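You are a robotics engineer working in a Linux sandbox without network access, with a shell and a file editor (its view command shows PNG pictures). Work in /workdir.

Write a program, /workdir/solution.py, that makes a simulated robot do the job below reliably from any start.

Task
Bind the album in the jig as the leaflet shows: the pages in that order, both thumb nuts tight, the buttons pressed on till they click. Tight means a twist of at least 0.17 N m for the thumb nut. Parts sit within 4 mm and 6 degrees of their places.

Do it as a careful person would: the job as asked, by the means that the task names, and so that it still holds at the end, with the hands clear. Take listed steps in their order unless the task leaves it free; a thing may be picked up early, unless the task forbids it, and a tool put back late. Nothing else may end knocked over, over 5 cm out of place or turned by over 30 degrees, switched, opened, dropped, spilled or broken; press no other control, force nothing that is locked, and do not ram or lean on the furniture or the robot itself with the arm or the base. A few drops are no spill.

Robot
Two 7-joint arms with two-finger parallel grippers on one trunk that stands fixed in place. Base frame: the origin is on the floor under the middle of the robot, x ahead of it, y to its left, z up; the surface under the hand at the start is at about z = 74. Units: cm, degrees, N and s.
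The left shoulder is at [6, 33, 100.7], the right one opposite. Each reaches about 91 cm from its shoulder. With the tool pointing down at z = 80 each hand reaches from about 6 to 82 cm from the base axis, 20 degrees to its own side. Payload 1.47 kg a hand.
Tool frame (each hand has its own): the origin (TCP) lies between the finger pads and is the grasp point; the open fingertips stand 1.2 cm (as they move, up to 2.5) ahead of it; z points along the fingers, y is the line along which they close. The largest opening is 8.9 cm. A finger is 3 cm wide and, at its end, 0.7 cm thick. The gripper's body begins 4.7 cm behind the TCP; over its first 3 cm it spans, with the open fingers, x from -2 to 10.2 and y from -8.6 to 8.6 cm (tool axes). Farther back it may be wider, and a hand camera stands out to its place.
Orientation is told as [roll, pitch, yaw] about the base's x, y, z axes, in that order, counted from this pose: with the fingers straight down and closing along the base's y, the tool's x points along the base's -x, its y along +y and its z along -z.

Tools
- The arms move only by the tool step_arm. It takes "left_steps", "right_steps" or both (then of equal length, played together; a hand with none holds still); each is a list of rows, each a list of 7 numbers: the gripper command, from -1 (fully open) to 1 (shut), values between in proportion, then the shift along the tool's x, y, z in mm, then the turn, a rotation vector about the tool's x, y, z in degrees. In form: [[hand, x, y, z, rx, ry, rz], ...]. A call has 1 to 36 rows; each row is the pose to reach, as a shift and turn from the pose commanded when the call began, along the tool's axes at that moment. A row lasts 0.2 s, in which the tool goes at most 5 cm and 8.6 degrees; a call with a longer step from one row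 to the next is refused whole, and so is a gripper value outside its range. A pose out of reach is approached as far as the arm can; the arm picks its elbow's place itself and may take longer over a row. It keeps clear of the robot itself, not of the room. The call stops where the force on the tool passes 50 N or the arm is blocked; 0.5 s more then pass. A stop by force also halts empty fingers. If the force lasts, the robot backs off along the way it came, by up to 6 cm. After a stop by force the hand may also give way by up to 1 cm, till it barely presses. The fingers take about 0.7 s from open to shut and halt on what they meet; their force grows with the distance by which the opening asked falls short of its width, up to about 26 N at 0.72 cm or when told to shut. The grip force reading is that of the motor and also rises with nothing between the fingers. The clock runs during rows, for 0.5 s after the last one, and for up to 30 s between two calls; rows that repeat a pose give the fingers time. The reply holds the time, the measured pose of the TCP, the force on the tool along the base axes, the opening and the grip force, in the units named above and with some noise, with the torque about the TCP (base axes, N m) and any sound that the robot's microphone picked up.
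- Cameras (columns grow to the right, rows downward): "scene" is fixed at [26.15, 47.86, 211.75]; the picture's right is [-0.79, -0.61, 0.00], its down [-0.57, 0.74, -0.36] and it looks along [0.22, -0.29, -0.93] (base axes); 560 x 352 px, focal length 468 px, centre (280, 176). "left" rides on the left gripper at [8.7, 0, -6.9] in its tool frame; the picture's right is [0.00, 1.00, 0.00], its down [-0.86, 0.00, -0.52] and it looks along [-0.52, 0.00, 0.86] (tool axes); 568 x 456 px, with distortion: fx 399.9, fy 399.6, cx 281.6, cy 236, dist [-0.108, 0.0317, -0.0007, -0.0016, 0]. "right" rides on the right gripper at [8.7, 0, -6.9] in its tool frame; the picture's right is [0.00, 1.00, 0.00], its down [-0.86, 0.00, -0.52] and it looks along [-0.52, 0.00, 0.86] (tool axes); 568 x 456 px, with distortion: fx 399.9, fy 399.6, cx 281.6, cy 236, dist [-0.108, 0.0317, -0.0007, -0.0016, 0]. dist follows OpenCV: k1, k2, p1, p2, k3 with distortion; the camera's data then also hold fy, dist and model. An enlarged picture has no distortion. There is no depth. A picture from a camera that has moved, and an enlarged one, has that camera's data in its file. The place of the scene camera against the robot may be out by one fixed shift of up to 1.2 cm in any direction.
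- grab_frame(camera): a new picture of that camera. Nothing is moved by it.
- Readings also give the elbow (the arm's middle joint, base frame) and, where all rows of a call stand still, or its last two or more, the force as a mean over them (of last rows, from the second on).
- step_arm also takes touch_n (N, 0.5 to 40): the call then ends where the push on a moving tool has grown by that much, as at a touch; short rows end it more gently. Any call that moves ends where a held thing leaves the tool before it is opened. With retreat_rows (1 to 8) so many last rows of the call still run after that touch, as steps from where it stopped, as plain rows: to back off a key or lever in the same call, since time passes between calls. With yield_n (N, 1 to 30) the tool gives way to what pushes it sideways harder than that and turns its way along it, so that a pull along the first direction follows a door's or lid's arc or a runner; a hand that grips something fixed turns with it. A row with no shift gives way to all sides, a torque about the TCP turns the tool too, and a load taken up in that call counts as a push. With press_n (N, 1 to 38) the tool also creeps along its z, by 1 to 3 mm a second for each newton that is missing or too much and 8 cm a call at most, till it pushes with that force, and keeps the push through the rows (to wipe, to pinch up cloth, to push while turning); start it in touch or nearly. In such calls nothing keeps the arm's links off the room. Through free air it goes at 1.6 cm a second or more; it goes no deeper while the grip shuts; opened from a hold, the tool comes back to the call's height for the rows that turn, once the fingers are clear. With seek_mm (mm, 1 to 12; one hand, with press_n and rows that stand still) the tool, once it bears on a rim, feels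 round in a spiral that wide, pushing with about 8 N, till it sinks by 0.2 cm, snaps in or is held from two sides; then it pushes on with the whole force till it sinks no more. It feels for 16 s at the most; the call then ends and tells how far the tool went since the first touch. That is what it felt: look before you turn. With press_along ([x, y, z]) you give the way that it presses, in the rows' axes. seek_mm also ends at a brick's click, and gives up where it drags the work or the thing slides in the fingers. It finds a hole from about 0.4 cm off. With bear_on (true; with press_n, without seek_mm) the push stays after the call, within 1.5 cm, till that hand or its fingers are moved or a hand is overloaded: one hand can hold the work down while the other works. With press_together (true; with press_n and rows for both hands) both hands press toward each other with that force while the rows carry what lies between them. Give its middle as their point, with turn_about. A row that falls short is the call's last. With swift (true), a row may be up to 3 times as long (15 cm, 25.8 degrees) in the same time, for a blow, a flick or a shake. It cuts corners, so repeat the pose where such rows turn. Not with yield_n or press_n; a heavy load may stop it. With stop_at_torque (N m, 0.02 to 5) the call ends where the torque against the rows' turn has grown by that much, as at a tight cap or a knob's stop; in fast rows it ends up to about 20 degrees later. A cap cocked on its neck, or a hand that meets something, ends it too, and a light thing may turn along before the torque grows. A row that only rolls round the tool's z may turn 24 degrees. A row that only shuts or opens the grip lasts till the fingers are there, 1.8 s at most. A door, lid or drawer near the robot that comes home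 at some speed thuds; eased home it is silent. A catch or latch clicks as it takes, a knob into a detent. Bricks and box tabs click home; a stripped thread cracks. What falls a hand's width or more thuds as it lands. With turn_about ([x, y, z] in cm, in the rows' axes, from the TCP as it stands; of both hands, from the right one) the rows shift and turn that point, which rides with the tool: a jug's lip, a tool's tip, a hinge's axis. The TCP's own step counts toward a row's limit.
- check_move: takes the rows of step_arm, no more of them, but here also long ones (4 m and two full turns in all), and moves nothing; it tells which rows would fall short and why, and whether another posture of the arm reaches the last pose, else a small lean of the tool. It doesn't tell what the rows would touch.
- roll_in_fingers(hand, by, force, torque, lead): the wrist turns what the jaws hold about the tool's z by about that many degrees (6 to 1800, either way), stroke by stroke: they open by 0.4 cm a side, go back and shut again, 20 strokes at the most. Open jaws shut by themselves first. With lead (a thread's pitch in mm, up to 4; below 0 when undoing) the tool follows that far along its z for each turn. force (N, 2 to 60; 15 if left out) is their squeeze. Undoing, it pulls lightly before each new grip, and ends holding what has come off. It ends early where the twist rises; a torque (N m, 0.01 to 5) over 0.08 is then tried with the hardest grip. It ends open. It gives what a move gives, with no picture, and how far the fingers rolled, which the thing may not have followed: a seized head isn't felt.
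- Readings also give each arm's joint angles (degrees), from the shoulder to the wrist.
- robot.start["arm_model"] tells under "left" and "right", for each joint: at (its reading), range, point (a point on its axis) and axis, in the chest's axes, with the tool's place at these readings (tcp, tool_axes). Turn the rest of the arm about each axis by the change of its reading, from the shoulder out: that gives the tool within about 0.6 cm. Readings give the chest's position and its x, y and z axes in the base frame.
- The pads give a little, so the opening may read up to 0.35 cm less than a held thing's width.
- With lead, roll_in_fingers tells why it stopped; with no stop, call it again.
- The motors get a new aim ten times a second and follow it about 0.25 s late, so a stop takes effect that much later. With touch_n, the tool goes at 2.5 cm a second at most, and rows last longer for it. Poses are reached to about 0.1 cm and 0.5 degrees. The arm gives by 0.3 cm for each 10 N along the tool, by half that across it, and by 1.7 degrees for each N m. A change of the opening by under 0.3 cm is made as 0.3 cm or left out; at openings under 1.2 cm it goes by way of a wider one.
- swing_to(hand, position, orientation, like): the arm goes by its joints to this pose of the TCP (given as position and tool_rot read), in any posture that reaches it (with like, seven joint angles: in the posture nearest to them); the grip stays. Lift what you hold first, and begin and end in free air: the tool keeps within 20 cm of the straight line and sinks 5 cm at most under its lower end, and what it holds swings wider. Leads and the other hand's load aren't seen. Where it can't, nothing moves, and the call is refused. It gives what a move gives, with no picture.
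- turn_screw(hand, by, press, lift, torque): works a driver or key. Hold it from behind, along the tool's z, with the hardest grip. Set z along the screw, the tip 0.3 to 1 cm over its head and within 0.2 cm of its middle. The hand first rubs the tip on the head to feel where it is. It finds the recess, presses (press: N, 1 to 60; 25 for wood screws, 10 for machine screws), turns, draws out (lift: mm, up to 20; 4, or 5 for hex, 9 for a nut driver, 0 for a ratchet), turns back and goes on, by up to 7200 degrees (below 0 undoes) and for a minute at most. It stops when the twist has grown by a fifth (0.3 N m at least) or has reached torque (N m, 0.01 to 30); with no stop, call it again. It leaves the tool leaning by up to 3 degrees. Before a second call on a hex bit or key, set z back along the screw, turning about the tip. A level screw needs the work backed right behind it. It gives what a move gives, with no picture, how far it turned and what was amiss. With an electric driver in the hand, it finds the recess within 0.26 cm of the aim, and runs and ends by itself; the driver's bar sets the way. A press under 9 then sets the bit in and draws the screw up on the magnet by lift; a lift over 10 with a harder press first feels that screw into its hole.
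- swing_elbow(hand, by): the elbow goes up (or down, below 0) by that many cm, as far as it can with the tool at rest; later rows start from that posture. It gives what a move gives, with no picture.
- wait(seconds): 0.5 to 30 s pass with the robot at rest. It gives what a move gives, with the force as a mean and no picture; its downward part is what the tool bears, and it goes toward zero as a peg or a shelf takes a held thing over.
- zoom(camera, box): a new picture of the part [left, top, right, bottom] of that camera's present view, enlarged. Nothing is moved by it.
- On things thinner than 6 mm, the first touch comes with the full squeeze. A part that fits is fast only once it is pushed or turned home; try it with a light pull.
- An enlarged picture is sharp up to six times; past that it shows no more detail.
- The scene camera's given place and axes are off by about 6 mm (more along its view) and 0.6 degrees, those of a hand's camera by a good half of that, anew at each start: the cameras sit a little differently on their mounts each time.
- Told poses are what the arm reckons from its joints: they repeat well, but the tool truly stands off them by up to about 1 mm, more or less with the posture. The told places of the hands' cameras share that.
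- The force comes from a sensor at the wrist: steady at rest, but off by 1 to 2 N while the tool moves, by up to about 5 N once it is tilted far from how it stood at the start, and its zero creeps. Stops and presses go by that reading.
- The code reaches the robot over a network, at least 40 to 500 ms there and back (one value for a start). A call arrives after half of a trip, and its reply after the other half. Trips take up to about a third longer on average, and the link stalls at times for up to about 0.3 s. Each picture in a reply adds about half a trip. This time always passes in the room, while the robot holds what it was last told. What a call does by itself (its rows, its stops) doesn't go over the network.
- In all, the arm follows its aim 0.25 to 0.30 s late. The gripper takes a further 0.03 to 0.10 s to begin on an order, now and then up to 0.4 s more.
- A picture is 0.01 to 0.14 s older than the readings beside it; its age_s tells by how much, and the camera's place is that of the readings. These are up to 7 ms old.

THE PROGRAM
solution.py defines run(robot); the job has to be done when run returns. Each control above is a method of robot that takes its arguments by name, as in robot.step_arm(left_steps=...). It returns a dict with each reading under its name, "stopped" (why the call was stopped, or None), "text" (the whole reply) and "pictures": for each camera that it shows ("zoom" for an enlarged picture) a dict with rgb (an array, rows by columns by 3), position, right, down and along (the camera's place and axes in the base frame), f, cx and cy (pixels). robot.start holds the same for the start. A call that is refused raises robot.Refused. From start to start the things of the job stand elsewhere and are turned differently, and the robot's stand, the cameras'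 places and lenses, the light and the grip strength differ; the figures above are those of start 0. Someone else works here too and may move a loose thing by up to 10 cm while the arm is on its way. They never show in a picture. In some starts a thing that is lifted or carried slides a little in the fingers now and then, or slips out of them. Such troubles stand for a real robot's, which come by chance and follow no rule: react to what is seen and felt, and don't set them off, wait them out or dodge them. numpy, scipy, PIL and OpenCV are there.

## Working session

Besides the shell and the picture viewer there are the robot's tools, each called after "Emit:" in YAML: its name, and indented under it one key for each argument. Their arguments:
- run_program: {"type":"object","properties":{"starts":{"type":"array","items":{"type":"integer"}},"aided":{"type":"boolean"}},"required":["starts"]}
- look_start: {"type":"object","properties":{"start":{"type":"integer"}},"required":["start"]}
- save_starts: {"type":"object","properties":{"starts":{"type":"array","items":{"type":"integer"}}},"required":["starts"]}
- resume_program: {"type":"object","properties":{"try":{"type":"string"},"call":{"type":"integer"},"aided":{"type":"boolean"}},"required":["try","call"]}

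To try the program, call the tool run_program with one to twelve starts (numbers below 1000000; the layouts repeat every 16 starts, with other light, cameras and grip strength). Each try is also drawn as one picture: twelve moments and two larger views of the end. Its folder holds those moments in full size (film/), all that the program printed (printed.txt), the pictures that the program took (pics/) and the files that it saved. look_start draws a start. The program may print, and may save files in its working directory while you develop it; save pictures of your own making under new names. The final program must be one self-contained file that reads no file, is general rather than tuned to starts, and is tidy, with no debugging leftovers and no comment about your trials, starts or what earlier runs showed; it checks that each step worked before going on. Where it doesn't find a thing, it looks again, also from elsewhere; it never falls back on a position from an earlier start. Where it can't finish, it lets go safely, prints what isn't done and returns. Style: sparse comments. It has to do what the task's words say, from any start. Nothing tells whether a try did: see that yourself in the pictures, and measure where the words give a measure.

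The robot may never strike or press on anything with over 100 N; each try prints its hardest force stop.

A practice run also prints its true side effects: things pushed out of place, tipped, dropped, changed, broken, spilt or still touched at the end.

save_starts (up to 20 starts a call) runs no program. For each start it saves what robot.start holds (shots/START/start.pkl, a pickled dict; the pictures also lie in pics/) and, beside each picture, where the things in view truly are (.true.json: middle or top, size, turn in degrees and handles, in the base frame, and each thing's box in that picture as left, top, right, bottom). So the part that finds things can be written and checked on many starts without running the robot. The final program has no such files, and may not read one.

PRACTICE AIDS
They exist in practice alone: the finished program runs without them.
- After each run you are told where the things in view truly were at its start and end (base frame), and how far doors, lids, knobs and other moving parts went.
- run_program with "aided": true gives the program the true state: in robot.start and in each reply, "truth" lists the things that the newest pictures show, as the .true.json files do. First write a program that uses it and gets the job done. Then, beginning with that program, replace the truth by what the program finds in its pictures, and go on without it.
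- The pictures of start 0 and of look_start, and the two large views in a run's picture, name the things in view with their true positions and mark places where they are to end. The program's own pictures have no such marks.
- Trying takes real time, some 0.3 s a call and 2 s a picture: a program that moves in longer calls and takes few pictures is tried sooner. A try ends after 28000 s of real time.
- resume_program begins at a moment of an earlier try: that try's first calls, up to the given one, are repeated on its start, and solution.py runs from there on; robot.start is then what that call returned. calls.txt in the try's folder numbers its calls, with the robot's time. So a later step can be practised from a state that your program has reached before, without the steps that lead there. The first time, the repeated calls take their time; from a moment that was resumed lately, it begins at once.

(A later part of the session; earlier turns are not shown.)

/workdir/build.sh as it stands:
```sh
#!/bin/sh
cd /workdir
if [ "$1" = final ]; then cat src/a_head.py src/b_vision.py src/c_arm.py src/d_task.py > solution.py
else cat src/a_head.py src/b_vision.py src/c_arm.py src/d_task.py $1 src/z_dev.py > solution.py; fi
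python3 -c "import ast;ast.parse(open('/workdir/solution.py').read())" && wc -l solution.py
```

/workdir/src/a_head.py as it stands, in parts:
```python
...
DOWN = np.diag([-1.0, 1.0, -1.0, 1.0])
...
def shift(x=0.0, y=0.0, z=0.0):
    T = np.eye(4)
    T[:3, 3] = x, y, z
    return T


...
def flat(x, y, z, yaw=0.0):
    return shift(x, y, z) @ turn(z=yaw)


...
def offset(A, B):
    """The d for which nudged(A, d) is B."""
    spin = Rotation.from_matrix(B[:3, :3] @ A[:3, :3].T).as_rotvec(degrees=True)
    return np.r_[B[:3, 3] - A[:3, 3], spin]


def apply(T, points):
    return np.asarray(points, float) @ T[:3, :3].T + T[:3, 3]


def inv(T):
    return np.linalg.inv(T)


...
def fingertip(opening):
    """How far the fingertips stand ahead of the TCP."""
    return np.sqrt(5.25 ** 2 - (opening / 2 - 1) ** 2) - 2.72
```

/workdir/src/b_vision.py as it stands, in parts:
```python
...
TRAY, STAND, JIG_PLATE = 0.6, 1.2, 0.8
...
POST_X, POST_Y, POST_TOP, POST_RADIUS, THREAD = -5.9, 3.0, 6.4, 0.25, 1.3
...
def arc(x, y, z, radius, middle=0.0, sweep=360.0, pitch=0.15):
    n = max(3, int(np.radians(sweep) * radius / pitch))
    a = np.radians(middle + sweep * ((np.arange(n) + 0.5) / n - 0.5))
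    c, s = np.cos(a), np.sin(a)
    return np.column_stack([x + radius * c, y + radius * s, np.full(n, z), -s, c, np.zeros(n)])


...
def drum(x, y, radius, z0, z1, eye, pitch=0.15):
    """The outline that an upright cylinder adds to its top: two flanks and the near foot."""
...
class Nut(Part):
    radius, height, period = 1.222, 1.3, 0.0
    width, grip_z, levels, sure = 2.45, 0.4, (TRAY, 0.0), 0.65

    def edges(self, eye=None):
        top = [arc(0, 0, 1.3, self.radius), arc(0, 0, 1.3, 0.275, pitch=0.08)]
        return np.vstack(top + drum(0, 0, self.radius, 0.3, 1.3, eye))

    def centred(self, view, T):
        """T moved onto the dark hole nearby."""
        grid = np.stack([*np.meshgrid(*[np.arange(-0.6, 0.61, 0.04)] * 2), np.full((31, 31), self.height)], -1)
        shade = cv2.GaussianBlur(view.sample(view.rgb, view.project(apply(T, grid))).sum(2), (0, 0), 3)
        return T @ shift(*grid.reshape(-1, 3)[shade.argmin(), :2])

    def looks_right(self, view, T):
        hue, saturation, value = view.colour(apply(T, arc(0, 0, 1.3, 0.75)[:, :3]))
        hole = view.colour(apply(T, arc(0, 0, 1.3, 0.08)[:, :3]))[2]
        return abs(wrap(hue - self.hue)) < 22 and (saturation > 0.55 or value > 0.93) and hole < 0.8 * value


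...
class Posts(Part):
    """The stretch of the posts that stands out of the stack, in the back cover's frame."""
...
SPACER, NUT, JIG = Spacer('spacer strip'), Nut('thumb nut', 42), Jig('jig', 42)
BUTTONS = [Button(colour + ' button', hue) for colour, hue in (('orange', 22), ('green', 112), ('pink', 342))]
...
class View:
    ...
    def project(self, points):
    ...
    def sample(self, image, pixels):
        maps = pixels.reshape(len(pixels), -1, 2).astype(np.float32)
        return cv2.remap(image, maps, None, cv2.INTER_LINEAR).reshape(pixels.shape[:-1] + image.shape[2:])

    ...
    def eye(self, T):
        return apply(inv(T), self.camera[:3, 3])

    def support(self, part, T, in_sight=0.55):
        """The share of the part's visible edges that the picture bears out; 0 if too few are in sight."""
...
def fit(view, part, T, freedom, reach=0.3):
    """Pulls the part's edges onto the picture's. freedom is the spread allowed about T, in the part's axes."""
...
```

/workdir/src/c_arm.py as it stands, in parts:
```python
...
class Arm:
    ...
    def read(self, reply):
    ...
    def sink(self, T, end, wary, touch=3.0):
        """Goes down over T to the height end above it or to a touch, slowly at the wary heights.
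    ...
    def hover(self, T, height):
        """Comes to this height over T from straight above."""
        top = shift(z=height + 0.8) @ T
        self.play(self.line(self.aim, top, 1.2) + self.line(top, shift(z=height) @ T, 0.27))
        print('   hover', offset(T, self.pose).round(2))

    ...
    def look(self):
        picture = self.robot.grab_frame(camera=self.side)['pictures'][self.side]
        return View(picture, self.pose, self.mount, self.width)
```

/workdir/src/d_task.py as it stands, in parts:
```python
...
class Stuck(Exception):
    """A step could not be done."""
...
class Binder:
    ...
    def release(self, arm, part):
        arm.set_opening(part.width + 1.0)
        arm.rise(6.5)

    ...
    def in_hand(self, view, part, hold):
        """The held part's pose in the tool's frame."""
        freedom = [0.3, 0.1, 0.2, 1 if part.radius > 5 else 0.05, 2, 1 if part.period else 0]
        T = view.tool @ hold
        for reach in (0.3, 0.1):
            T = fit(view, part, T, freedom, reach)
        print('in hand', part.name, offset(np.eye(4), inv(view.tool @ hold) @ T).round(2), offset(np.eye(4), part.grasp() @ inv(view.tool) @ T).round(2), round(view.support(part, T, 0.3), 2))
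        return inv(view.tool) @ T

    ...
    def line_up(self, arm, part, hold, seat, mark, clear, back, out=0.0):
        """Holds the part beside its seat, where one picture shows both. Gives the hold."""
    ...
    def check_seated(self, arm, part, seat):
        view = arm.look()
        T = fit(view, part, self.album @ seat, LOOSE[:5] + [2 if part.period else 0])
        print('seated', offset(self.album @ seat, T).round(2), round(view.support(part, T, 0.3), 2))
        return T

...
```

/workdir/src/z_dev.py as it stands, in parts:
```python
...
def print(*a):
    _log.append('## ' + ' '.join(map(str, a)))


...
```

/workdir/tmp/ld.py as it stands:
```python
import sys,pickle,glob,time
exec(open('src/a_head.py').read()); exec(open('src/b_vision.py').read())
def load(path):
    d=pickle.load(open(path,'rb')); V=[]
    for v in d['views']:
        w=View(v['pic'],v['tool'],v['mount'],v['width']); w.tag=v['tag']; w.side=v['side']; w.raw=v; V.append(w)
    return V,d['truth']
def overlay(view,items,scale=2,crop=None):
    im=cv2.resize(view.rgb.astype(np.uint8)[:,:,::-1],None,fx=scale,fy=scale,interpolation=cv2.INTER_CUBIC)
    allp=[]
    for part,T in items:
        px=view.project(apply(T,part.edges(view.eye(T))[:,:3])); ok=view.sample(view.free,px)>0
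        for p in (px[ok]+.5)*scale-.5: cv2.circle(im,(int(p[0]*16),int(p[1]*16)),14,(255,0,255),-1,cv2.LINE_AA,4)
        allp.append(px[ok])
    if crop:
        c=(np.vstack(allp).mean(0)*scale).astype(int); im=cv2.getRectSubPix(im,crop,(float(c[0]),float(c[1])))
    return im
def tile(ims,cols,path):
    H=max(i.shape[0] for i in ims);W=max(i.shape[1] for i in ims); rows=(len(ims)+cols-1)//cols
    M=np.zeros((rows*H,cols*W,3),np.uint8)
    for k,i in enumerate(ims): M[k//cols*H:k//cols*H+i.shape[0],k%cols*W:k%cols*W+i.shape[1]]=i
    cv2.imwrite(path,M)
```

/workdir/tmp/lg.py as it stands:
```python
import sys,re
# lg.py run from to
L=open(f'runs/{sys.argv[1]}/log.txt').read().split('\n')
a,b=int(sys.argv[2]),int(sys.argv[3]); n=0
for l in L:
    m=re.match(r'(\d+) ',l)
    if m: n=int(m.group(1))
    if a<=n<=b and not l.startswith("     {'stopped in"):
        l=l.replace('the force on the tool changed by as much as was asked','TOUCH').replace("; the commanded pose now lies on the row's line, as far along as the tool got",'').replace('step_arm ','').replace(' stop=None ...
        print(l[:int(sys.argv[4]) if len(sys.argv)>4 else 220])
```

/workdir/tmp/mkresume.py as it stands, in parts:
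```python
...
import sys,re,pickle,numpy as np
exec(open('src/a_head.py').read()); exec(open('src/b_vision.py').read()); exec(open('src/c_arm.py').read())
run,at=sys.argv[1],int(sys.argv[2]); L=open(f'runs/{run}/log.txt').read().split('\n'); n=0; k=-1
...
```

View /workdir/tmp/a.png

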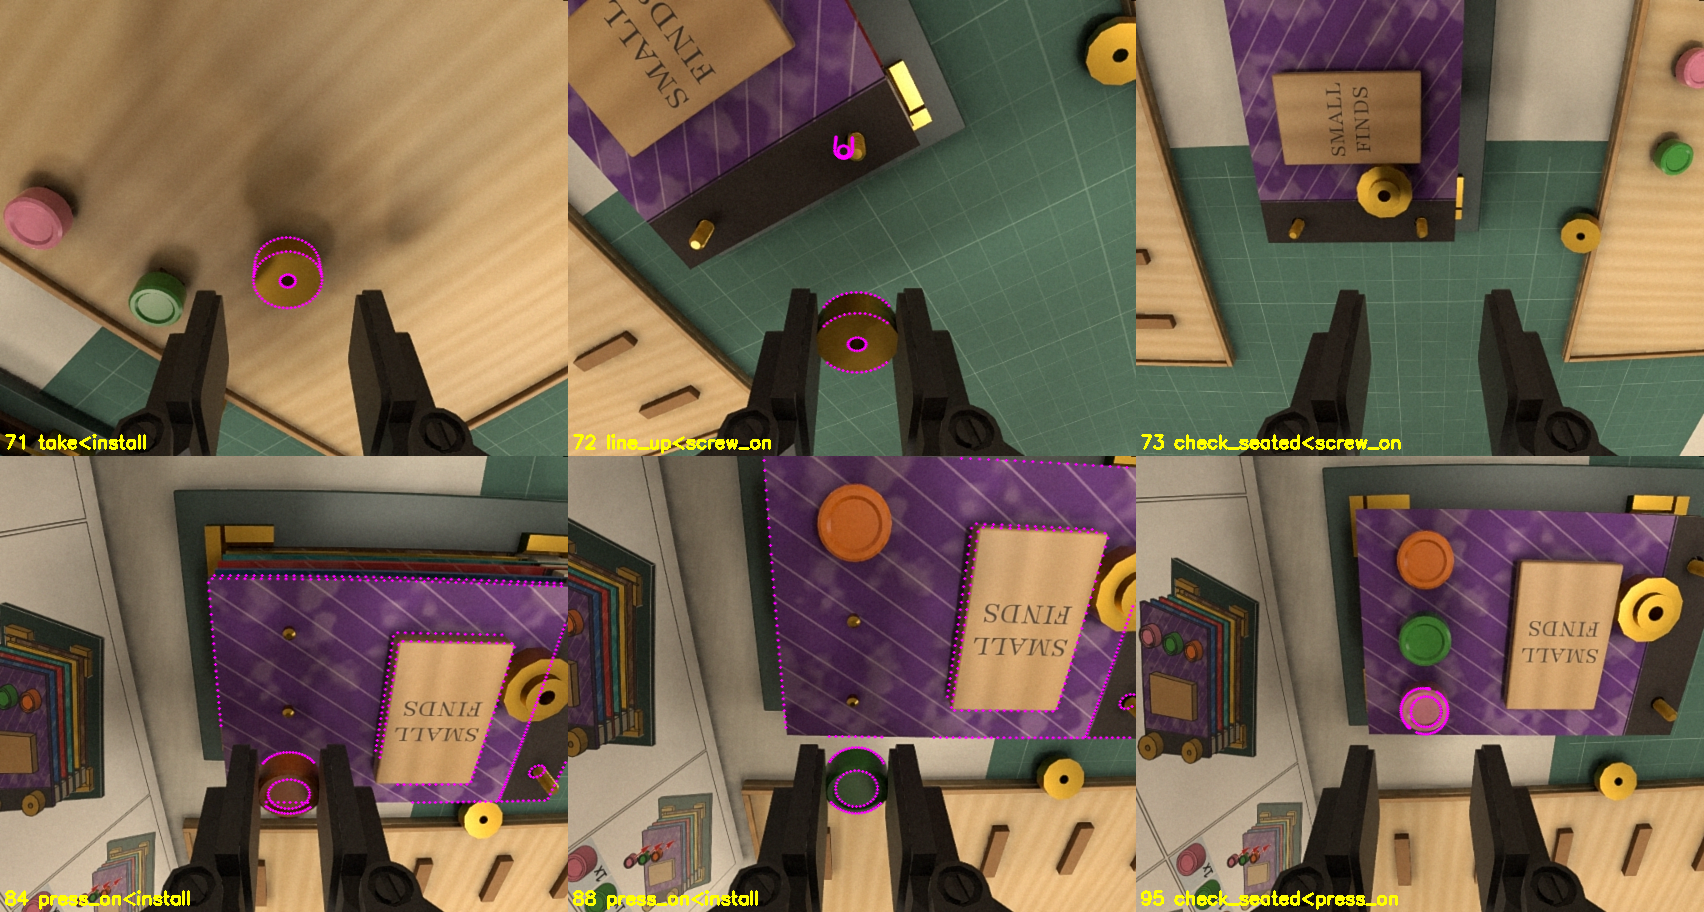

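```bash
cd /workdir && python3 - <<'E'
exec(open('tmp/ld.py').read())
np.set_printoptions(precision=3,suppress=True)
V,truth=load('runs/015_start12/data.pkl')
print(V[72].raw['truth'][:1] if isinstance(V[72].raw['truth'],list) else list(V[72].raw['truth'].keys()))
for i in (71,72,77,78,84,88,94):
    v=V[i]
    print(i,v.tag,'tool',v.tool[:3,3],'w',v.raw['width'],'tip',fingertip(v.raw['width']))
    for t in v.raw['truth']:
        if 'nut' in t['name'] or 'button' in t['name']:
            m=np.array(t.get('middle',t.get('top')))
            if np.linalg.norm(m-v.tool[:3,3])<8: print('   ',{k:t[k] for k in t if k not in('box',)}, apply(inv(v.tool),m))
    for n,f in v.raw['fits'].items():
        if 'nut' in n or 'button' in n: print('    fit',n,f['T'][:3,3],(inv(v.tool)@f['T'])[:3,3],f['q'])
E
```

```text
[{'name': 'binding jig', 'centre': [66.0, 9.5, 74.7], 'size': [18.4, 13.8, 1.5], 'yaw': -1.0, 'tilt': 0, 'foot_top_z': [74.0, 75.5]}]
71 take<install tool [ 59.15 -12.6   80.38] w 3.88 tip 2.4451621465351887Traceback (most recent call last):
  File "<stdin>", line 11, in <module>
TypeError: unsupported operand type(s) for -: 'NoneType' and 'float'
```

```bash
cd /workdir && python3 - <<'E'
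exec(open('tmp/ld.py').read())
np.set_printoptions(precision=3,suppress=True)
V,truth=load('runs/015_start12/data.pkl')
for i in (71,72,73,77,78,84,85,88,94,95):
    v=V[i]
    print(i,v.tag,'tool',v.tool[:3,3],'w',v.raw['width'],'tip %.2f'%fingertip(v.raw['width']))
    for t in v.raw['truth']:
        if 'nut' in t['name'] or 'button' in t['name']:
            m=np.array(t['centre'])
            if np.linalg.norm(m-v.tool[:3,3])<11: print('   ',[t[k] for k in t if k not in('box',)], apply(inv(v.tool),m))
    for n,f in v.raw['fits'].items():
        if 'nut' in n or 'button' in n: print('    fit',n,f['T'][:3,3],(inv(v.tool)@f['T'])[:3,3],round(f['q'],2))
E
```

```text
71 take<install tool [ 59.15 -12.6   80.38] w 3.88 tip 2.45
    ['thumb nut', [59.3, -12.7, 75.2], [2.5, 2.5, 1.3], 30.0, 0, [74.6, 75.9]] [ 0.167 -0.038  5.18 ]
    ['thumb nut', [56.7, -4.0, 74.9], [2.5, 2.5, 1.3], 172.0, 25, [73.6, 76.1]] [-7.883 -4.239  5.466]
    ['pink snap button', [67.0, -8.5, 75.6], [2.0, 1.9, 0.9], 90.0, 0, [75.2, 76.1]] [ 2.525 -8.486  4.784]
    ['green snap button', [62.0, -8.5, 75.6], [2.0, 1.9, 0.9], 90.0, 0, [75.2, 76.1]] [-0.961 -4.902  4.778]
    fit thumb nut [ 59.184 -12.591  74.431] [ 0.007 -0.031  5.949] 0.91
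72 line_up<screw_on tool [55.82  9.02 85.21] w 2.44 tip 2.53
    ['thumb nut', [55.8, 9.0, 83.0], [2.5, 2.5, 1.3], 46.0, 0, [82.3, 83.6]] [-0.003  0.024  2.21 ]
    fit thumb nut [55.552  9.17  82.019] [-0.301  0.     3.191] 0.89
73 check_seated<screw_on tool [60.5   6.59 90.38] w 3.48 tip 2.48
    ['thumb nut', [62.1, 8.2, 80.6], [2.5, 2.5, 1.3], -42.0, 179, [80.0, 81.3]] [ 1.266 -1.755  9.804]
    fit thumb nut [60.731  6.111 81.023] [-0.076  0.347  9.365] 0.35
77 take<install tool [45.33  9.47 79.94] w 3.84 tip 2.45
    ['thumb nut', [45.3, 9.4, 74.6], [2.5, 2.5, 1.3], -109.0, 0, [74.0, 75.3]] [0.028 0.057 5.34 ]
    fit thumb nut [45.16   9.492 73.845] [-0.137  0.044  6.096] 0.9
78 line_up<screw_on tool [55.84 15.03 85.28] w 2.44 tip 2.53
    ['thumb nut', [62.1, 8.2, 80.6], [2.5, 2.5, 1.3], -42.0, 179, [80.0, 81.3]] [8.828 2.81  4.681]
    ['thumb nut', [55.8, 15.1, 83.0], [2.5, 2.5, 1.3], -109.0, 1, [82.4, 83.7]] [-0.074 -0.029  2.28 ]
    fit thumb nut [55.559 15.201 82.115] [-0.335  0.009  3.164] 0.83
84 press_on<install tool [70.56 10.36 85.15] w 1.92 tip 2.53
    ['thumb nut', [62.1, 8.2, 80.6], [2.5, 2.5, 1.3], -42.0, 179, [80.0, 81.3]] [2.159 8.48  4.513]
    fit orange button [70.578 10.613 82.115] [-0.264 -0.002  3.034] 0.8
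85 check_seated<press_on tool [70.65  6.24 87.5 ] w 2.92 tip 2.51
    fit orange button [70.678  6.293 79.991] [ 0.13  -0.067  7.508] 0.88
88 press_on<install tool [70.55 13.6  85.32] w 2.0 tip 2.53
    ['green snap button', [70.5, 13.6, 82.9], [2.0, 1.9, 0.9], 30.0, 1, [82.4, 83.4]] [-0.004  0.058  2.42 ]
    fit green button [70.577 13.779 82.332] [-0.184 -0.017  2.988] 0.86
94 press_on<install tool [70.55 16.54 85.13] w 1.92 tip 2.53
    ['pink snap button', [70.5, 16.5, 82.8], [2.0, 1.9, 0.9], 15.0, 0, [82.3, 83.2]] [0.028 0.054 2.33 ]
    ['green snap button', [70.6, 9.2, 80.3], [2.0, 1.9, 0.9], 29.0, 1, [79.9, 80.8]] [ 7.315 -0.054  4.868]
    fit pink button [70.563 16.602 82.246] [-0.078 -0.007  2.884] 0.76
95 check_seated<press_on tool [70.78 12.18 87.81] w 2.92 tip 2.51
    ['pink snap button', [70.7, 12.1, 80.3], [2.0, 1.9, 0.9], 14.0, 1, [79.9, 80.8]] [-0.507  0.104  7.493]
    ['green snap button', [70.6, 9.1, 80.3], [2.0, 1.9, 0.9], 28.0, 1, [79.9, 80.8]] [2.485 0.116 7.728]
    fit pink button [70.843 12.53  79.787] [-0.981 -0.024  7.971] 0.85
```

```bash
cd /workdir && python3 - <<'E'
exec(open('tmp/ld.py').read())
np.set_printoptions(precision=3,suppress=True)
V,truth=load('runs/015_start12/data.pkl')
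ims=[]
for i,part,z,x in ((72,NUT,2.88,0),(78,NUT,2.92,-.03),(84,BUTTONS[0],2.78,-.1),(88,BUTTONS[1],2.87,0),(94,BUTTONS[2],2.78,0)):
    v=V[i]; T=v.tool@shift(x,0,z)@DOWN
    ims.append(overlay(v,[(part,T)],5,(520,520)))
v=V[73]; ims.append(overlay(v,[(NUT,flat(62.1,8.2,80.0))],7,(520,520)))
tile(ims,3,'tmp/a.png')
E
```

```text
(no output)
```

View /workdir/tmp/a.png

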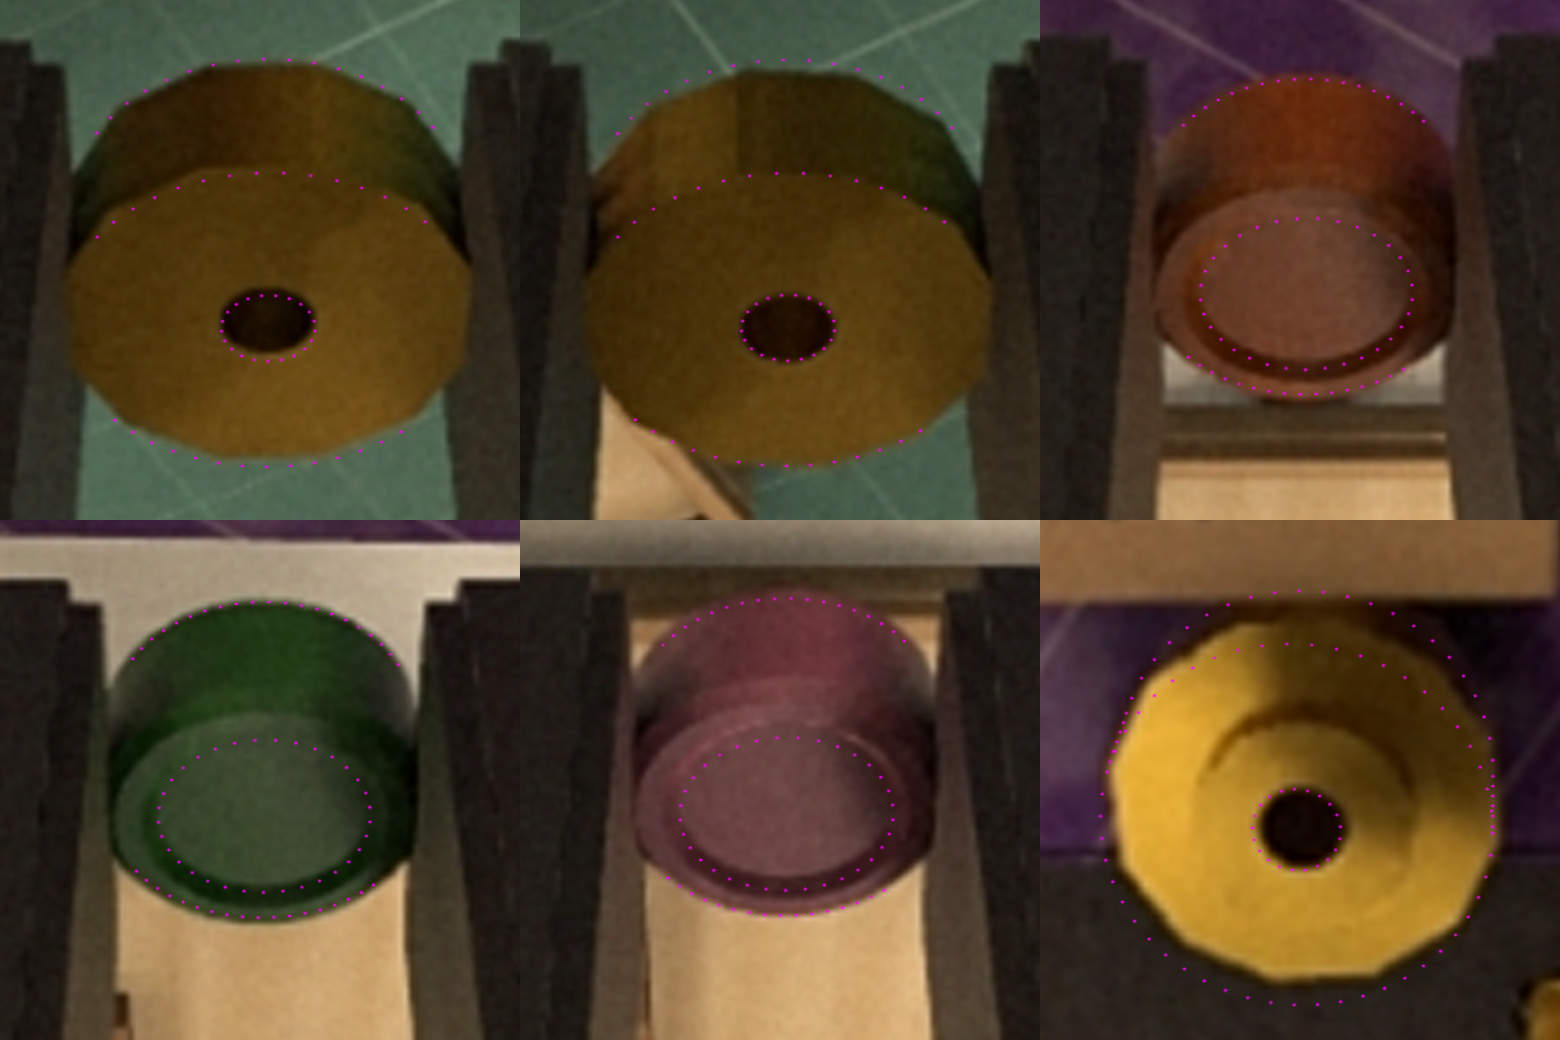

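```bash
cd /workdir && python3 - <<'E'
exec(open('tmp/ld.py').read())
np.set_printoptions(precision=3,suppress=True)
V,truth=load('runs/015_start12/data.pkl')
# choose the model that gives the true depth
for r,z0 in ((1.222,0.3),(1.222,0.4),(1.21,0.4),(1.21,0.35),(1.2,0.4)):
    def edges(eye=None):
        top=[arc(0,0,1.3,r),arc(0,0,1.3,0.275,pitch=0.08)]
        return np.vstack(top+drum(0,0,r,z0,1.3,eye))
    NUT.edges=edges; out=[]
    for i,z in ((72,2.88),(78,2.92)):
        v=V[i]; T=v.tool@shift(0,0,z)@DOWN
        for fz in (0.3,0.02):
            P=fit(v,NUT,T,[.3,.1,fz,.05,.05,0],0.1); out.append((inv(v.tool)@P)[[0,2],3].round(2).tolist()+[round(v.support(NUT,P,.3),2)])
    for i,z in ((71,74.6),(77,74.0)):
        v=V[i]; T=v.raw['fits']['thumb nut']['T']; P=fit(v,NUT,T,[.3,.3,.5,0,0,0],0.1); out.append(round(P[2,3]-z,2))
    print(r,z0,out)
B=BUTTONS[0]
for r,z1,ri,zi in ((0.965,0.8,0.64,0.88),(0.965,0.8,0.72,0.9),(0.97,0.8,0.7,0.9),(0.965,0.8,0,0),(0.95,0.8,0.72,0.9),(0.95,0.8,0.65,0.8)):
    def edges(eye=None):
        facing=np.degrees(np.arctan2(eye[1],eye[0]))
        top=[arc(0,0,z1,r-.01,facing+180,180,0.1)]+([arc(0,0,zi,ri,pitch=0.12)] if ri else [])
        return np.vstack(top+drum(0,0,r,0,z1,eye,0.1))
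    B.edges=edges; out=[]
    for i,z in ((84,2.78),(88,2.87),(94,2.78)):
        v=V[i]; T=v.tool@shift(0,0,z)@DOWN
        for fz in (0.3,0.02):
            P=fit(v,B,T,[.3,.1,fz,.05,.05,0],0.1); out.append((inv(v.tool)@P)[[0,2],3].round(2).tolist()+[round(v.support(B,P,.3),2)])
    print(r,z1,ri,zi,out)
E
```

```text
1.222 0.3 [[-0.18, 3.1, 0.89], [-0.01, 2.93, 0.86], [-0.22, 3.08, 0.82], [-0.09, 2.95, 0.83], np.float64(-0.16), np.float64(-0.18)]
1.222 0.4 [[0.01, 2.93, 0.91], [0.05, 2.89, 0.92], [-0.01, 2.9, 0.83], [-0.03, 2.92, 0.83], np.float64(-0.07), np.float64(-0.11)]
1.21 0.4 [[0.08, 2.87, 0.9], [0.07, 2.88, 0.9], [0.04, 2.85, 0.84], [-0.01, 2.9, 0.82], np.float64(0.02), np.float64(-0.0)]
1.21 0.35 [[-0.01, 2.95, 0.86], [0.04, 2.9, 0.87], [-0.05, 2.93, 0.84], [-0.04, 2.92, 0.84], np.float64(-0.01), np.float64(-0.04)]
1.2 0.4 [[0.14, 2.81, 0.89], [0.09, 2.87, 0.9], [0.1, 2.79, 0.86], [0.0, 2.89, 0.83], np.float64(0.11), np.float64(0.08)]
0.965 0.8 0.64 0.88 [[-0.28, 3.05, 0.8], [-0.06, 2.81, 0.81], [0.09, 2.78, 0.81], [0.02, 2.86, 0.82], [0.07, 2.78, 0.77], [0.08, 2.78, 0.77]]
0.965 0.8 0.72 0.9 [[-0.46, 3.26, 0.85], [-0.07, 2.75, 0.84], [0.18, 2.66, 0.85], [0.02, 2.83, 0.83], [0.22, 2.59, 0.8], [0.07, 2.75, 0.81]]
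0.97 0.8 0.7 0.9 [[-0.46, 3.25, 0.86], [-0.07, 2.79, 0.77], [0.19, 2.65, 0.83], [0.01, 2.83, 0.75], [0.23, 2.58, 0.78], [0.06, 2.75, 0.77]]
0.965 0.8 0 0 [[-0.36, 3.14, 0.94], [-0.07, 2.76, 0.89], [0.19, 2.65, 0.98], [0.02, 2.84, 0.94], [0.23, 2.58, 0.89], [0.06, 2.76, 0.9]]
0.95 0.8 0.72 0.9 [[-0.39, 3.2, 0.84], [-0.05, 2.8, 0.78], [0.26, 2.59, 0.82], [0.04, 2.82, 0.84], [0.29, 2.52, 0.82], [0.08, 2.74, 0.82]]
0.95 0.8 0.65 0.8 [[0.11, 2.58, 0.82], [-0.06, 2.77, 0.79], [0.23, 2.62, 0.8], [0.03, 2.83, 0.82], [0.25, 2.57, 0.8], [0.07, 2.75, 0.78]]
```

```bash
cd /workdir && python3 - <<'E'
s=open('src/b_vision.py').read()
s=s.replace("radius, height, period = 1.222, 1.3, 0.0","radius, height, period = 1.212, 1.3, 0.0").replace("drum(0, 0, self.radius, 0.3, 1.3, eye)","drum(0, 0, self.radius, 0.4, 1.3, eye)").replace("2.45, 0.4, (TRAY","2.45, 0.45, (TRAY")
open('src/b_vision.py','w').write(s)
s=open('src/d_task.py').read()
s=s.replace("freedom = [0.3, 0.1, 0.2, 1 if part.radius > 5 else 0.05, 2, 1 if part.period else 0]","freedom = [0.3, 0.1, 0.2, 1 if part.radius > 5 else 0.05, 2, 1] if part.period else [0.3, 0.1, 0.02, 0, 0.1, 0]")
open('src/d_task.py','w').write(s)
E
python3 tmp/mkresume.py 015_start12 244 && cp tmp/resume.py tmp/res_nut12.py && cat > tmp/e2.py <<'E'

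def screw_on(self, arm, part, hold, seat):
    side = int(np.sign(seat[1, 3]))
    hold = self.line_up(arm, part, hold, seat, Posts(self.stack, (side,)), POST_TOP + 1.2, 5.0)
    tool = self.album @ seat @ inv(hold)
    arm.hover(tool, THREAD + 0.5)
    arm.sink(tool, THREAD - 0.9, [THREAD, THREAD - 0.5])
    arm.look()
    arm.held = 0.0
    for by in (360, 1800, 1800, 1800):
        reply = arm.read(self.robot.roll_in_fingers(hand=arm.side, by=by, torque=0.25, lead=0.8))
        arm.aim = arm.pose
        print('rolled', offset(tool, arm.pose).round(2))
        arm.look()
        if reply['stopped']:
            break
    self.release(arm, part)
    self.check_seated(arm, part, seat)
    raise Stuck('enough')
Binder.screw_on = screw_on
E
cat tmp/res_nut12.py tmp/e2.py > tmp/x.py; ./build.sh tmp/x.py
```

```text
resume at call 243 step 11
1137 solution.py
```

Emit:
resume_program:
  try: "015_start12"
  call: 243
  aided: true

```text
start 12: the program ran to its end; ended at 731 s after 21 calls; force stops 0; side effects: none; picture: runs/016_start12/film.png
truly, at the start (base frame, cm): binding jig middle [66.0, 9.5, 74.7], turned -1.0 degrees; brown back cover middle [61.0, 42.2, 77.8], turned -90.0 degrees; spacer strip middle [49.4, 27.8, 75.5], turned 0.0 degrees; yellow album page middle [50.4, -22.8, 75.1], turned -90.0 degrees; spacer strip middle [55.2, 27.8, 75.5], turned 0.0 degrees; teal album page middle [50.4, 42.2, 75.1], turned -90.0 degrees; spacer strip middle [61.0, 27.8, 75.5], turned 0.0 degrees; red album page middle [71.6, 42.2, 75.1], turned -90.0 degrees; spacer strip middle [66.8, 27.8, 75.5], turned 0.0 degrees; blue album page middle [71.6, -22.8, 75.1], turned -90.0 degrees; spacer strip middle [72.6, 27.8, 75.5], turned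 0.0 degrees; purple front cover middle [61.0, -22.8, 75.1], turned -90.0 degrees; thumb nut middle [59.3, -12.7, 75.2], turned 30.0 degrees; thumb nut middle [56.7, -4.0, 74.9], turned 172.0 degrees; pink snap button middle [67.0, -8.5, 75.6], turned 90.0 degrees; green snap button middle [62.0, -8.5, 75.6], turned 90.0 degrees
truly, at the end (base frame, cm): binding jig middle [66.0, 9.5, 74.7], turned -1.0 degrees; brown back cover middle [66.0, 9.6, 78.0], turned -1.0 degrees; spacer strip middle [60.1, 9.7, 79.3], turned -1.0 degrees; yellow album page middle [66.0, 9.6, 76.4], turned -1.0 degrees; spacer strip middle [60.1, 9.7, 78.4], turned -1.0 degrees; teal album page middle [66.0, 9.6, 77.3], turned -1.0 degrees; spacer strip middle [60.1, 9.7, 77.4], turned -1.0 degrees; red album page middle [66.0, 9.6, 78.2], turned -1.0 degrees; spacer strip middle [60.1, 9.6, 76.5], turned -1.0 degrees; blue album page middle [66.0, 9.6, 79.2], turned -1.0 degrees; spacer strip middle [60.1, 9.6, 75.5], turned -1.0 degrees; purple front cover middle [66.0, 9.6, 80.2], turned -1.0 degrees; thumb nut middle [60.1, 6.6, 80.7], turned 3.0 degrees; thumb nut middle [56.7, -4.0, 74.9], turned 172.0 degrees; yellow t-shirt middle [57.3, -44.0, 77.2], its own corners (two of the hem, then the upper outer ends) [[49.4, -44.5, 74.1], [56.6, -43.7, 74.1], [62.3, -53.9, 74.1], [51.8, -36.4, 74.1]], the middle of its top edge [65.7, -46.3, 74.5], 21% lying open; album leaflet middle [88.0, 8.5, 87.3], turned -90.0 degrees
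Traceback (most recent call last):
  File "solution.py", line 1131, in run
    _run(r)
    ~~~~^^^
  File "solution.py", line 1048, in run
    b.install(*step)
    ~~~~~~~~~^^^^^^^
  File "solution.py", line 1002, in install
    if way(arm, part, hold, seat):
       ~~~^^^^^^^^^^^^^^^^^^^^^^^
  File "solution.py", line 1067, in screw_on
    raise Stuck('enough')
<run_path>.Stuck: enough

calls 21 real 598 s | ## Traceback (most recent call last):
  File "solution.py", line 1131, in run
    _run(r)
    ~~~~^^^
  File "solution.py", line 1048, in run
    b.in
```

```bash
cd /workdir; ls runs | tail -3; python3 tmp/lg.py 016_start12 8 99 420 | grep -v "STATE\|^     {'stops"
```

```text
015_start2
016_start12
tmp
8 t=564 l {} n=9 [55.87,9.03,85.37] [0.3,-0.1,149.8] w=2.48 F=[-0.2,0.5,-0.3] M=[-0.05,-0.04,-0.01] J=[-106,-38,122,104,37,60,-29]
9 grab_frame {'camera': 'left'} view=2
## in hand thumb nut [-0.02  0.    0.02 -0.   -0.02 -0.  ] [ 0.03  0.   -0.04  0.    0.08  0.1 ] 0.92
## album [-0.04  0.07 -0.  ] 0.0 0.88 74.77
10 t=567 l {} n=8 [60.19,6.58,84.64] [0.3,-0.1,149.7] w=2.48 F=[0.1,0.7,-0.3] M=[-0.08,-0.01,-0.01] J=[-114,-46,127,90,40,65,-28]
##    hover [ 0.02  0.05  1.75 -0.25  0.17  0.01]
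11 t=569 l {'touch_n': 3.0} n=10 [60.15,6.56,83.69] [0.0,0.1,149.8] w=2.48 F=[0.7,1.5,0.1] M=[-0.12,0.04,0.0] J=[-115,-46,128,91,40,63,-27] stop=row 8 (left hand): TOUCH
##    sank to [-0.02  0.03  0.8  -0.09 -0.16  0.11] True [0.7 1.5 0.1]
12 grab_frame {'camera': 'left'} view=3
13 t=598 roll_in_fingers l {'hand': 'left','by': 360,'torque': 0.25,'lead': 0.8} n=0 [60.13,6.55,83.58] [-0.1,-0.1,149.4] w=3.80 F=[-0.2,0.5,0.0] M=[-0.05,-0.05,0.0] J=[-108,-56,114,90,53,70,-34]
     TEXT time_s: 597.7 | stops so far: 1 | fingers rolled: 360.0 | strokes: 4
## rolled [-0.04  0.02  0.69  0.1  -0.03 -0.29]
14 grab_frame {'camera': 'left'} view=4
15 t=660 roll_in_fingers l {'hand': 'left','by': 1800,'torque': 0.25,'lead': 0.8} n=0 [60.07,6.67,83.39] [-0.1,-0.5,-1.5] w=3.80 F=[0.0,0.3,0.0] M=[-0.02,-0.01,-0.01] J=[-119,-42,136,92,33,59,-175]
     TEXT time_s: 660.3 | stops so far: 1 | fingers rolled: 1050.0 | strokes: 7
## rolled [-1.0000e-01  1.4000e-01  5.0000e-01  5.1000e-01 -2.9000e-01 -1.5119e+02]
16 grab_frame {'camera': 'left'} view=5
17 t=726 roll_in_fingers l {'hand': 'left','by': 1800,'torque': 0.25,'lead': 0.8} n=0 [60.02,6.64,83.35] [-0.4,0.5,136.8] w=3.72 F=[0.1,0.4,0.0] M=[-0.03,0.0,-0.01] J=[-106,-59,110,90,58,72,-49] stop=the twist at the wrist rose to the torque asked for
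     TEXT time_s: 726.5 | stops so far: 1 | fingers rolled: 789.0 | strokes: 7 | stopped: the twist at the wrist rose to the torque asked for
## rolled [ -0.15   0.11   0.46  -0.03  -0.71 -12.89]
18 grab_frame {'camera': 'left'} view=6
19 t=729 l {} n=1 [60.02,6.64,83.35] [-0.4,0.5,136.8] w=3.44 F=[0.1,0.4,0.1] M=[-0.04,0.0,-0.01] J=[-106,-59,110,90,58,72,-49]
20 t=731 l {} n=5 [60.07,6.63,89.79] [-0.4,0.5,136.8] w=3.44 F=[0.0,0.3,-0.4] M=[-0.02,-0.01,-0.02] J=[-105,-55,106,87,53,78,-46]
21 grab_frame {'camera': 'left'} view=7
## seated [-0.03 -0.    0.27 -0.66  1.01 -0.  ] 0.9
## Traceback (most recent call last):
  File "solution.py",line 1131,in run
    _run(r)
    ~~~~^^^
  File "solution.py",line 1048,in run
    b.install(*step)
    ~~~~~~~~~^^^^^^^
  File "solution.py",line 1002,in install
    if way(arm,part,hold,seat):
       ~~~^^^^^^^^^^^^^^^^^^^^^^^
  File "solution.py",line 1067,in screw_on
    raise Stuck('enough')
<run_path>.Stuck: enough
```

```bash
cd /workdir && ls shots/0 shots/0/pics; python3 - <<'E'
import json,glob,pickle,numpy as np,cv2
ims=[]
for i in range(16):
    s=pickle.load(open(f'shots/{i}/start.pkl','rb'))
    f=[p for p in glob.glob(f'shots/{i}/**/*scene*.true.json',recursive=True)][0]
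    t=json.load(open(f)); t=t if isinstance(t,list) else list(t.values())[0]
    L=[x for x in t if 'leaflet' in x['name']]
    J=[x for x in t if 'jig' in x['name']]
    print(i,[{k:v for k,v in l.items() if k!='name'} for l in L])
E
```

```text
shots/0:
pics
start.pkl

shots/0/pics:
000_left.json
000_left.png
000_left.true.json
000_right.json
000_right.png
000_right.true.json
000_scene.json
000_scene.png
000_scene.true.jsonTraceback (most recent call last):
  File "<stdin>", line 7, in <module>
TypeError: 'float' object is not iterable
```

```bash
cd /workdir && python3 - <<'E'
import json,glob,pickle,numpy as np,cv2
t=json.load(open('shots/0/pics/000_scene.true.json')); print({k:(type(v).__name__) for k,v in t.items()})
for i in range(16):
    t=json.load(open(f'shots/{i}/pics/000_scene.true.json'))
    t=[v for v in t.values() if isinstance(v,list) and v and isinstance(v[0],dict)][0]
    L=[x for x in t if 'leaflet' in x['name']]
    far=max(x['centre'][0] for x in t if 'spacer strip' in x['name'] or 'button' in x['name'] or 'page' in x['name'])
    print(i,[[v for k,v in l.items() if k!='name'] for l in L],far)
E
```

```text
{'time_s': 'float', 'things': 'list'}
0 [] 77.6
1 [] 77.6
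2 [] 77.6
3 [] 72.6
4 [] 72.6
5 [] 72.6
6 [] 72.6
7 [] 72.3
8 [] 72.6
9 [] 72.6
10 [] 72.6
11 [] 72.6
12 [] 72.6
13 [] 72.6
14 [] 77.3
15 [] 72.6
```

```bash
cd /workdir && python3 - <<'E'
import json,glob,pickle,numpy as np,cv2
ims=[]
for i in range(16):
    s=pickle.load(open(f'shots/{i}/start.pkl','rb')); p=s['pictures']['scene']
    t=json.load(open(f'shots/{i}/pics/000_scene.true.json'))['things']
    sp=[x['centre'] for x in t if 'spacer strip' in x['name']]
    far=max(x[0] for x in sp); y0=np.median([x[1] for x in sp])-19.3
    a=np.radians(22); u=np.linspace(27,-27,378); v=np.linspace(18,-18,252)
    U,Vv=np.meshgrid(u,v); P=np.stack([far+15.4+Vv*np.sin(a),y0+U,87.3+Vv*np.cos(a)],-1)-np.array(p['position'])
    z=P@np.array(p['along']); px=(P@np.array(p['right']))/z*p['f']+p['cx']; py=(P@np.array(p['down']))/z*p['f']+p['cy']
    im=cv2.remap(np.array(p['rgb'],np.uint8),px.astype(np.float32),py.astype(np.float32),cv2.INTER_CUBIC)[:,:,::-1].copy()
    h=cv2.cvtColor(im,cv2.COLOR_BGR2HSV).astype(np.float32); h[...,1]*=1.6; h[...,2]=255*(h[...,2]/255)**.7; im=cv2.cvtColor(h.clip(0,255).astype(np.uint8),cv2.COLOR_HSV2BGR)
    cv2.putText(im,str(i),(3,18),0,.6,(0,0,255),2); ims.append(im)
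cv2.imwrite('tmp/a.png',np.vstack([np.hstack(ims[k:k+4]) for k in range(0,16,4)]))
E
```

```text
(no output)
```

View /workdir/tmp/a.png

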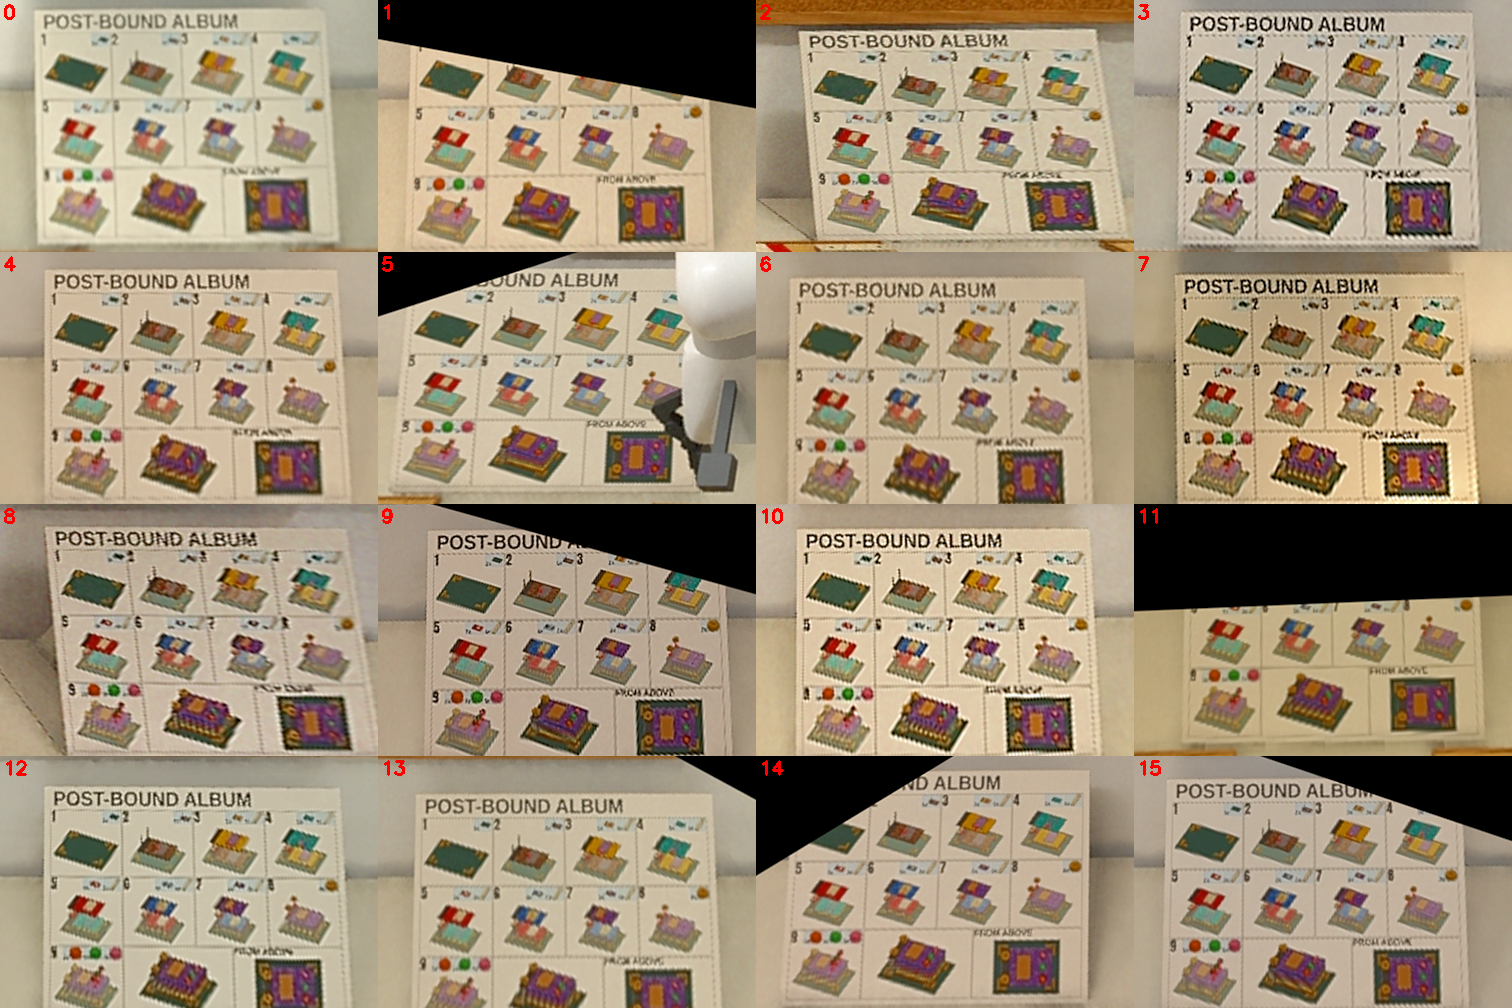

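```bash
cd /workdir && python3 - <<'E'
exec(open('tmp/ld.py').read())
ims=[]
for run in ('015_start12','015_start2','013_start0'):
    V,truth=load(f'runs/{run}/data.pkl')
    v=[w for w in V if w.tag.startswith('find_jig')][0]; T=v.raw['fits']['jig']['T']
    tj=[t for t in truth if 'jig' in t['name']][0]
    T=flat(*T[:3,3],tj['yaw'])
    X,Y=np.meshgrid(np.arange(-10.5,10.5,.04),np.arange(8,-8,-.04))
    im=v.sample(v.rgb,v.project(apply(T,np.stack([X,Y,0*X+.75],-1))))
    ims.append((255*(im/255)**.55).astype(np.uint8)[:,:,::-1])
tile(ims,3,'tmp/a.png')
E
```

```text
(no output)
```

View /workdir/tmp/a.png

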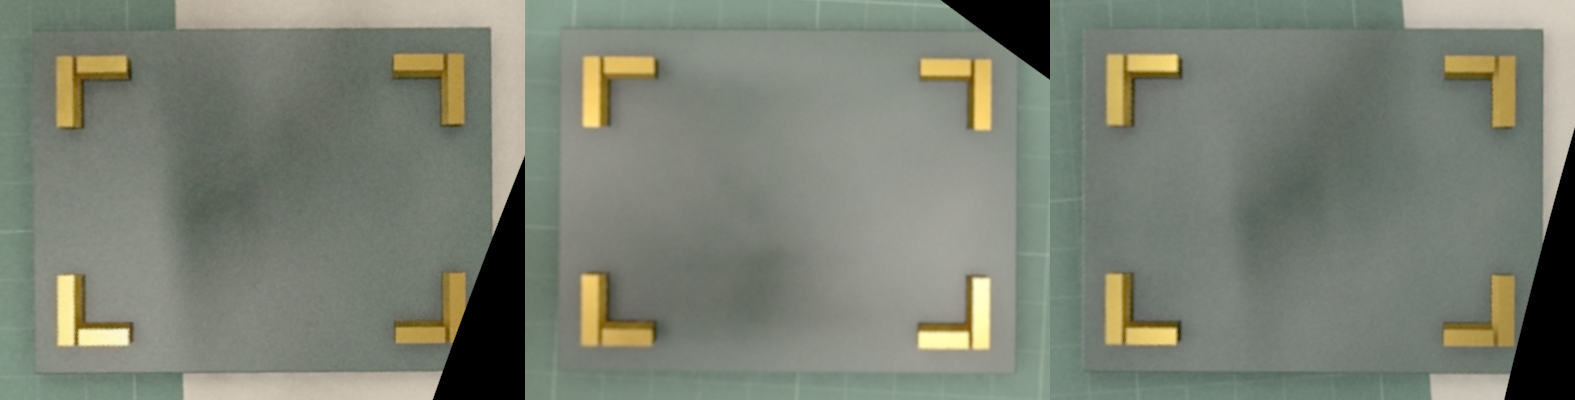

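```bash
cd /workdir && python3 - <<'E'
import re
for run in ('015_start12','015_start2'):
  last={}
  for l in open(f'runs/{run}/log.txt'):
    m=re.match(r'(\d+) t=\S+ \S+ (\w) .* (\[[^\]]*\]) (\[[^\]]*\]) w=.*J=(\[[^\]]*\])',l)
    if m:
        J=eval(m.group(5)); s=m.group(2)
        if s in last and abs(J[2]-last[s][2])>28 and max(abs(J[2]),abs(last[s][2]))>55: print(run[4:],m.group(1),s,[round(x) for x in eval(m.group(3))],round(eval(m.group(4))[2]),last[s][:3],'->',J)
        last[s]=J
E
```

```text
start12 228 l [46, 10, 84] 180 [-54, -33, 34] -> [-85, -24, 113, 127, 31, 48, 8]
start12 235 l [66, 10, 85] 16 [-93, -30, 123] -> [-142, -43, 155, 78, 19, 63, -154]
start12 286 l [38, 42, 96] -180 [-105, -51, 104] -> [-75, -44, 50, 142, 34, 73, -46]
start12 299 l [42, 12, 84] 150 [-75, -44, 50] -> [-64, -44, 90, 134, 53, 60, -38]
start12 329 l [38, 42, 96] -180 [-137, -59, 127] -> [-84, -51, 54, 140, 40, 79, -52]
start12 330 r [63, -9, 84] -165 [74, -35, -55] -> [166, -48, -129, 86, -40, 65, 31]
start12 341 r [42, -14, 90] -179 [174, -62, -104] -> [117, -53, -75, 133, -54, 75, 68]
start12 342 l [42, 11, 84] 150 [-84, -51, 54] -> [-65, -57, 87, 133, 63, 70, -43]
start2 186 r [38, -42, 96] 180 [58, 47, -56] -> [120, 35, -141, 142, 23, 68, -36]
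start2 190 r [49, -6, 98] -180 [120, 35, -141] -> [119, 38, -98, 118, 38, 59, 6]
start2 194 r [38, -42, 96] -180 [70, 37, -73] -> [110, 40, -134, 142, 29, 71, -42]
start2 202 r [70, -32, 98] -180 [110, 40, -134] -> [46, 35, -60, 89, 36, 61, -20]
start2 204 r [49, -32, 98] -180 [46, 35, -60] -> [120, 31, -125, 135, 33, 54, -24]
```

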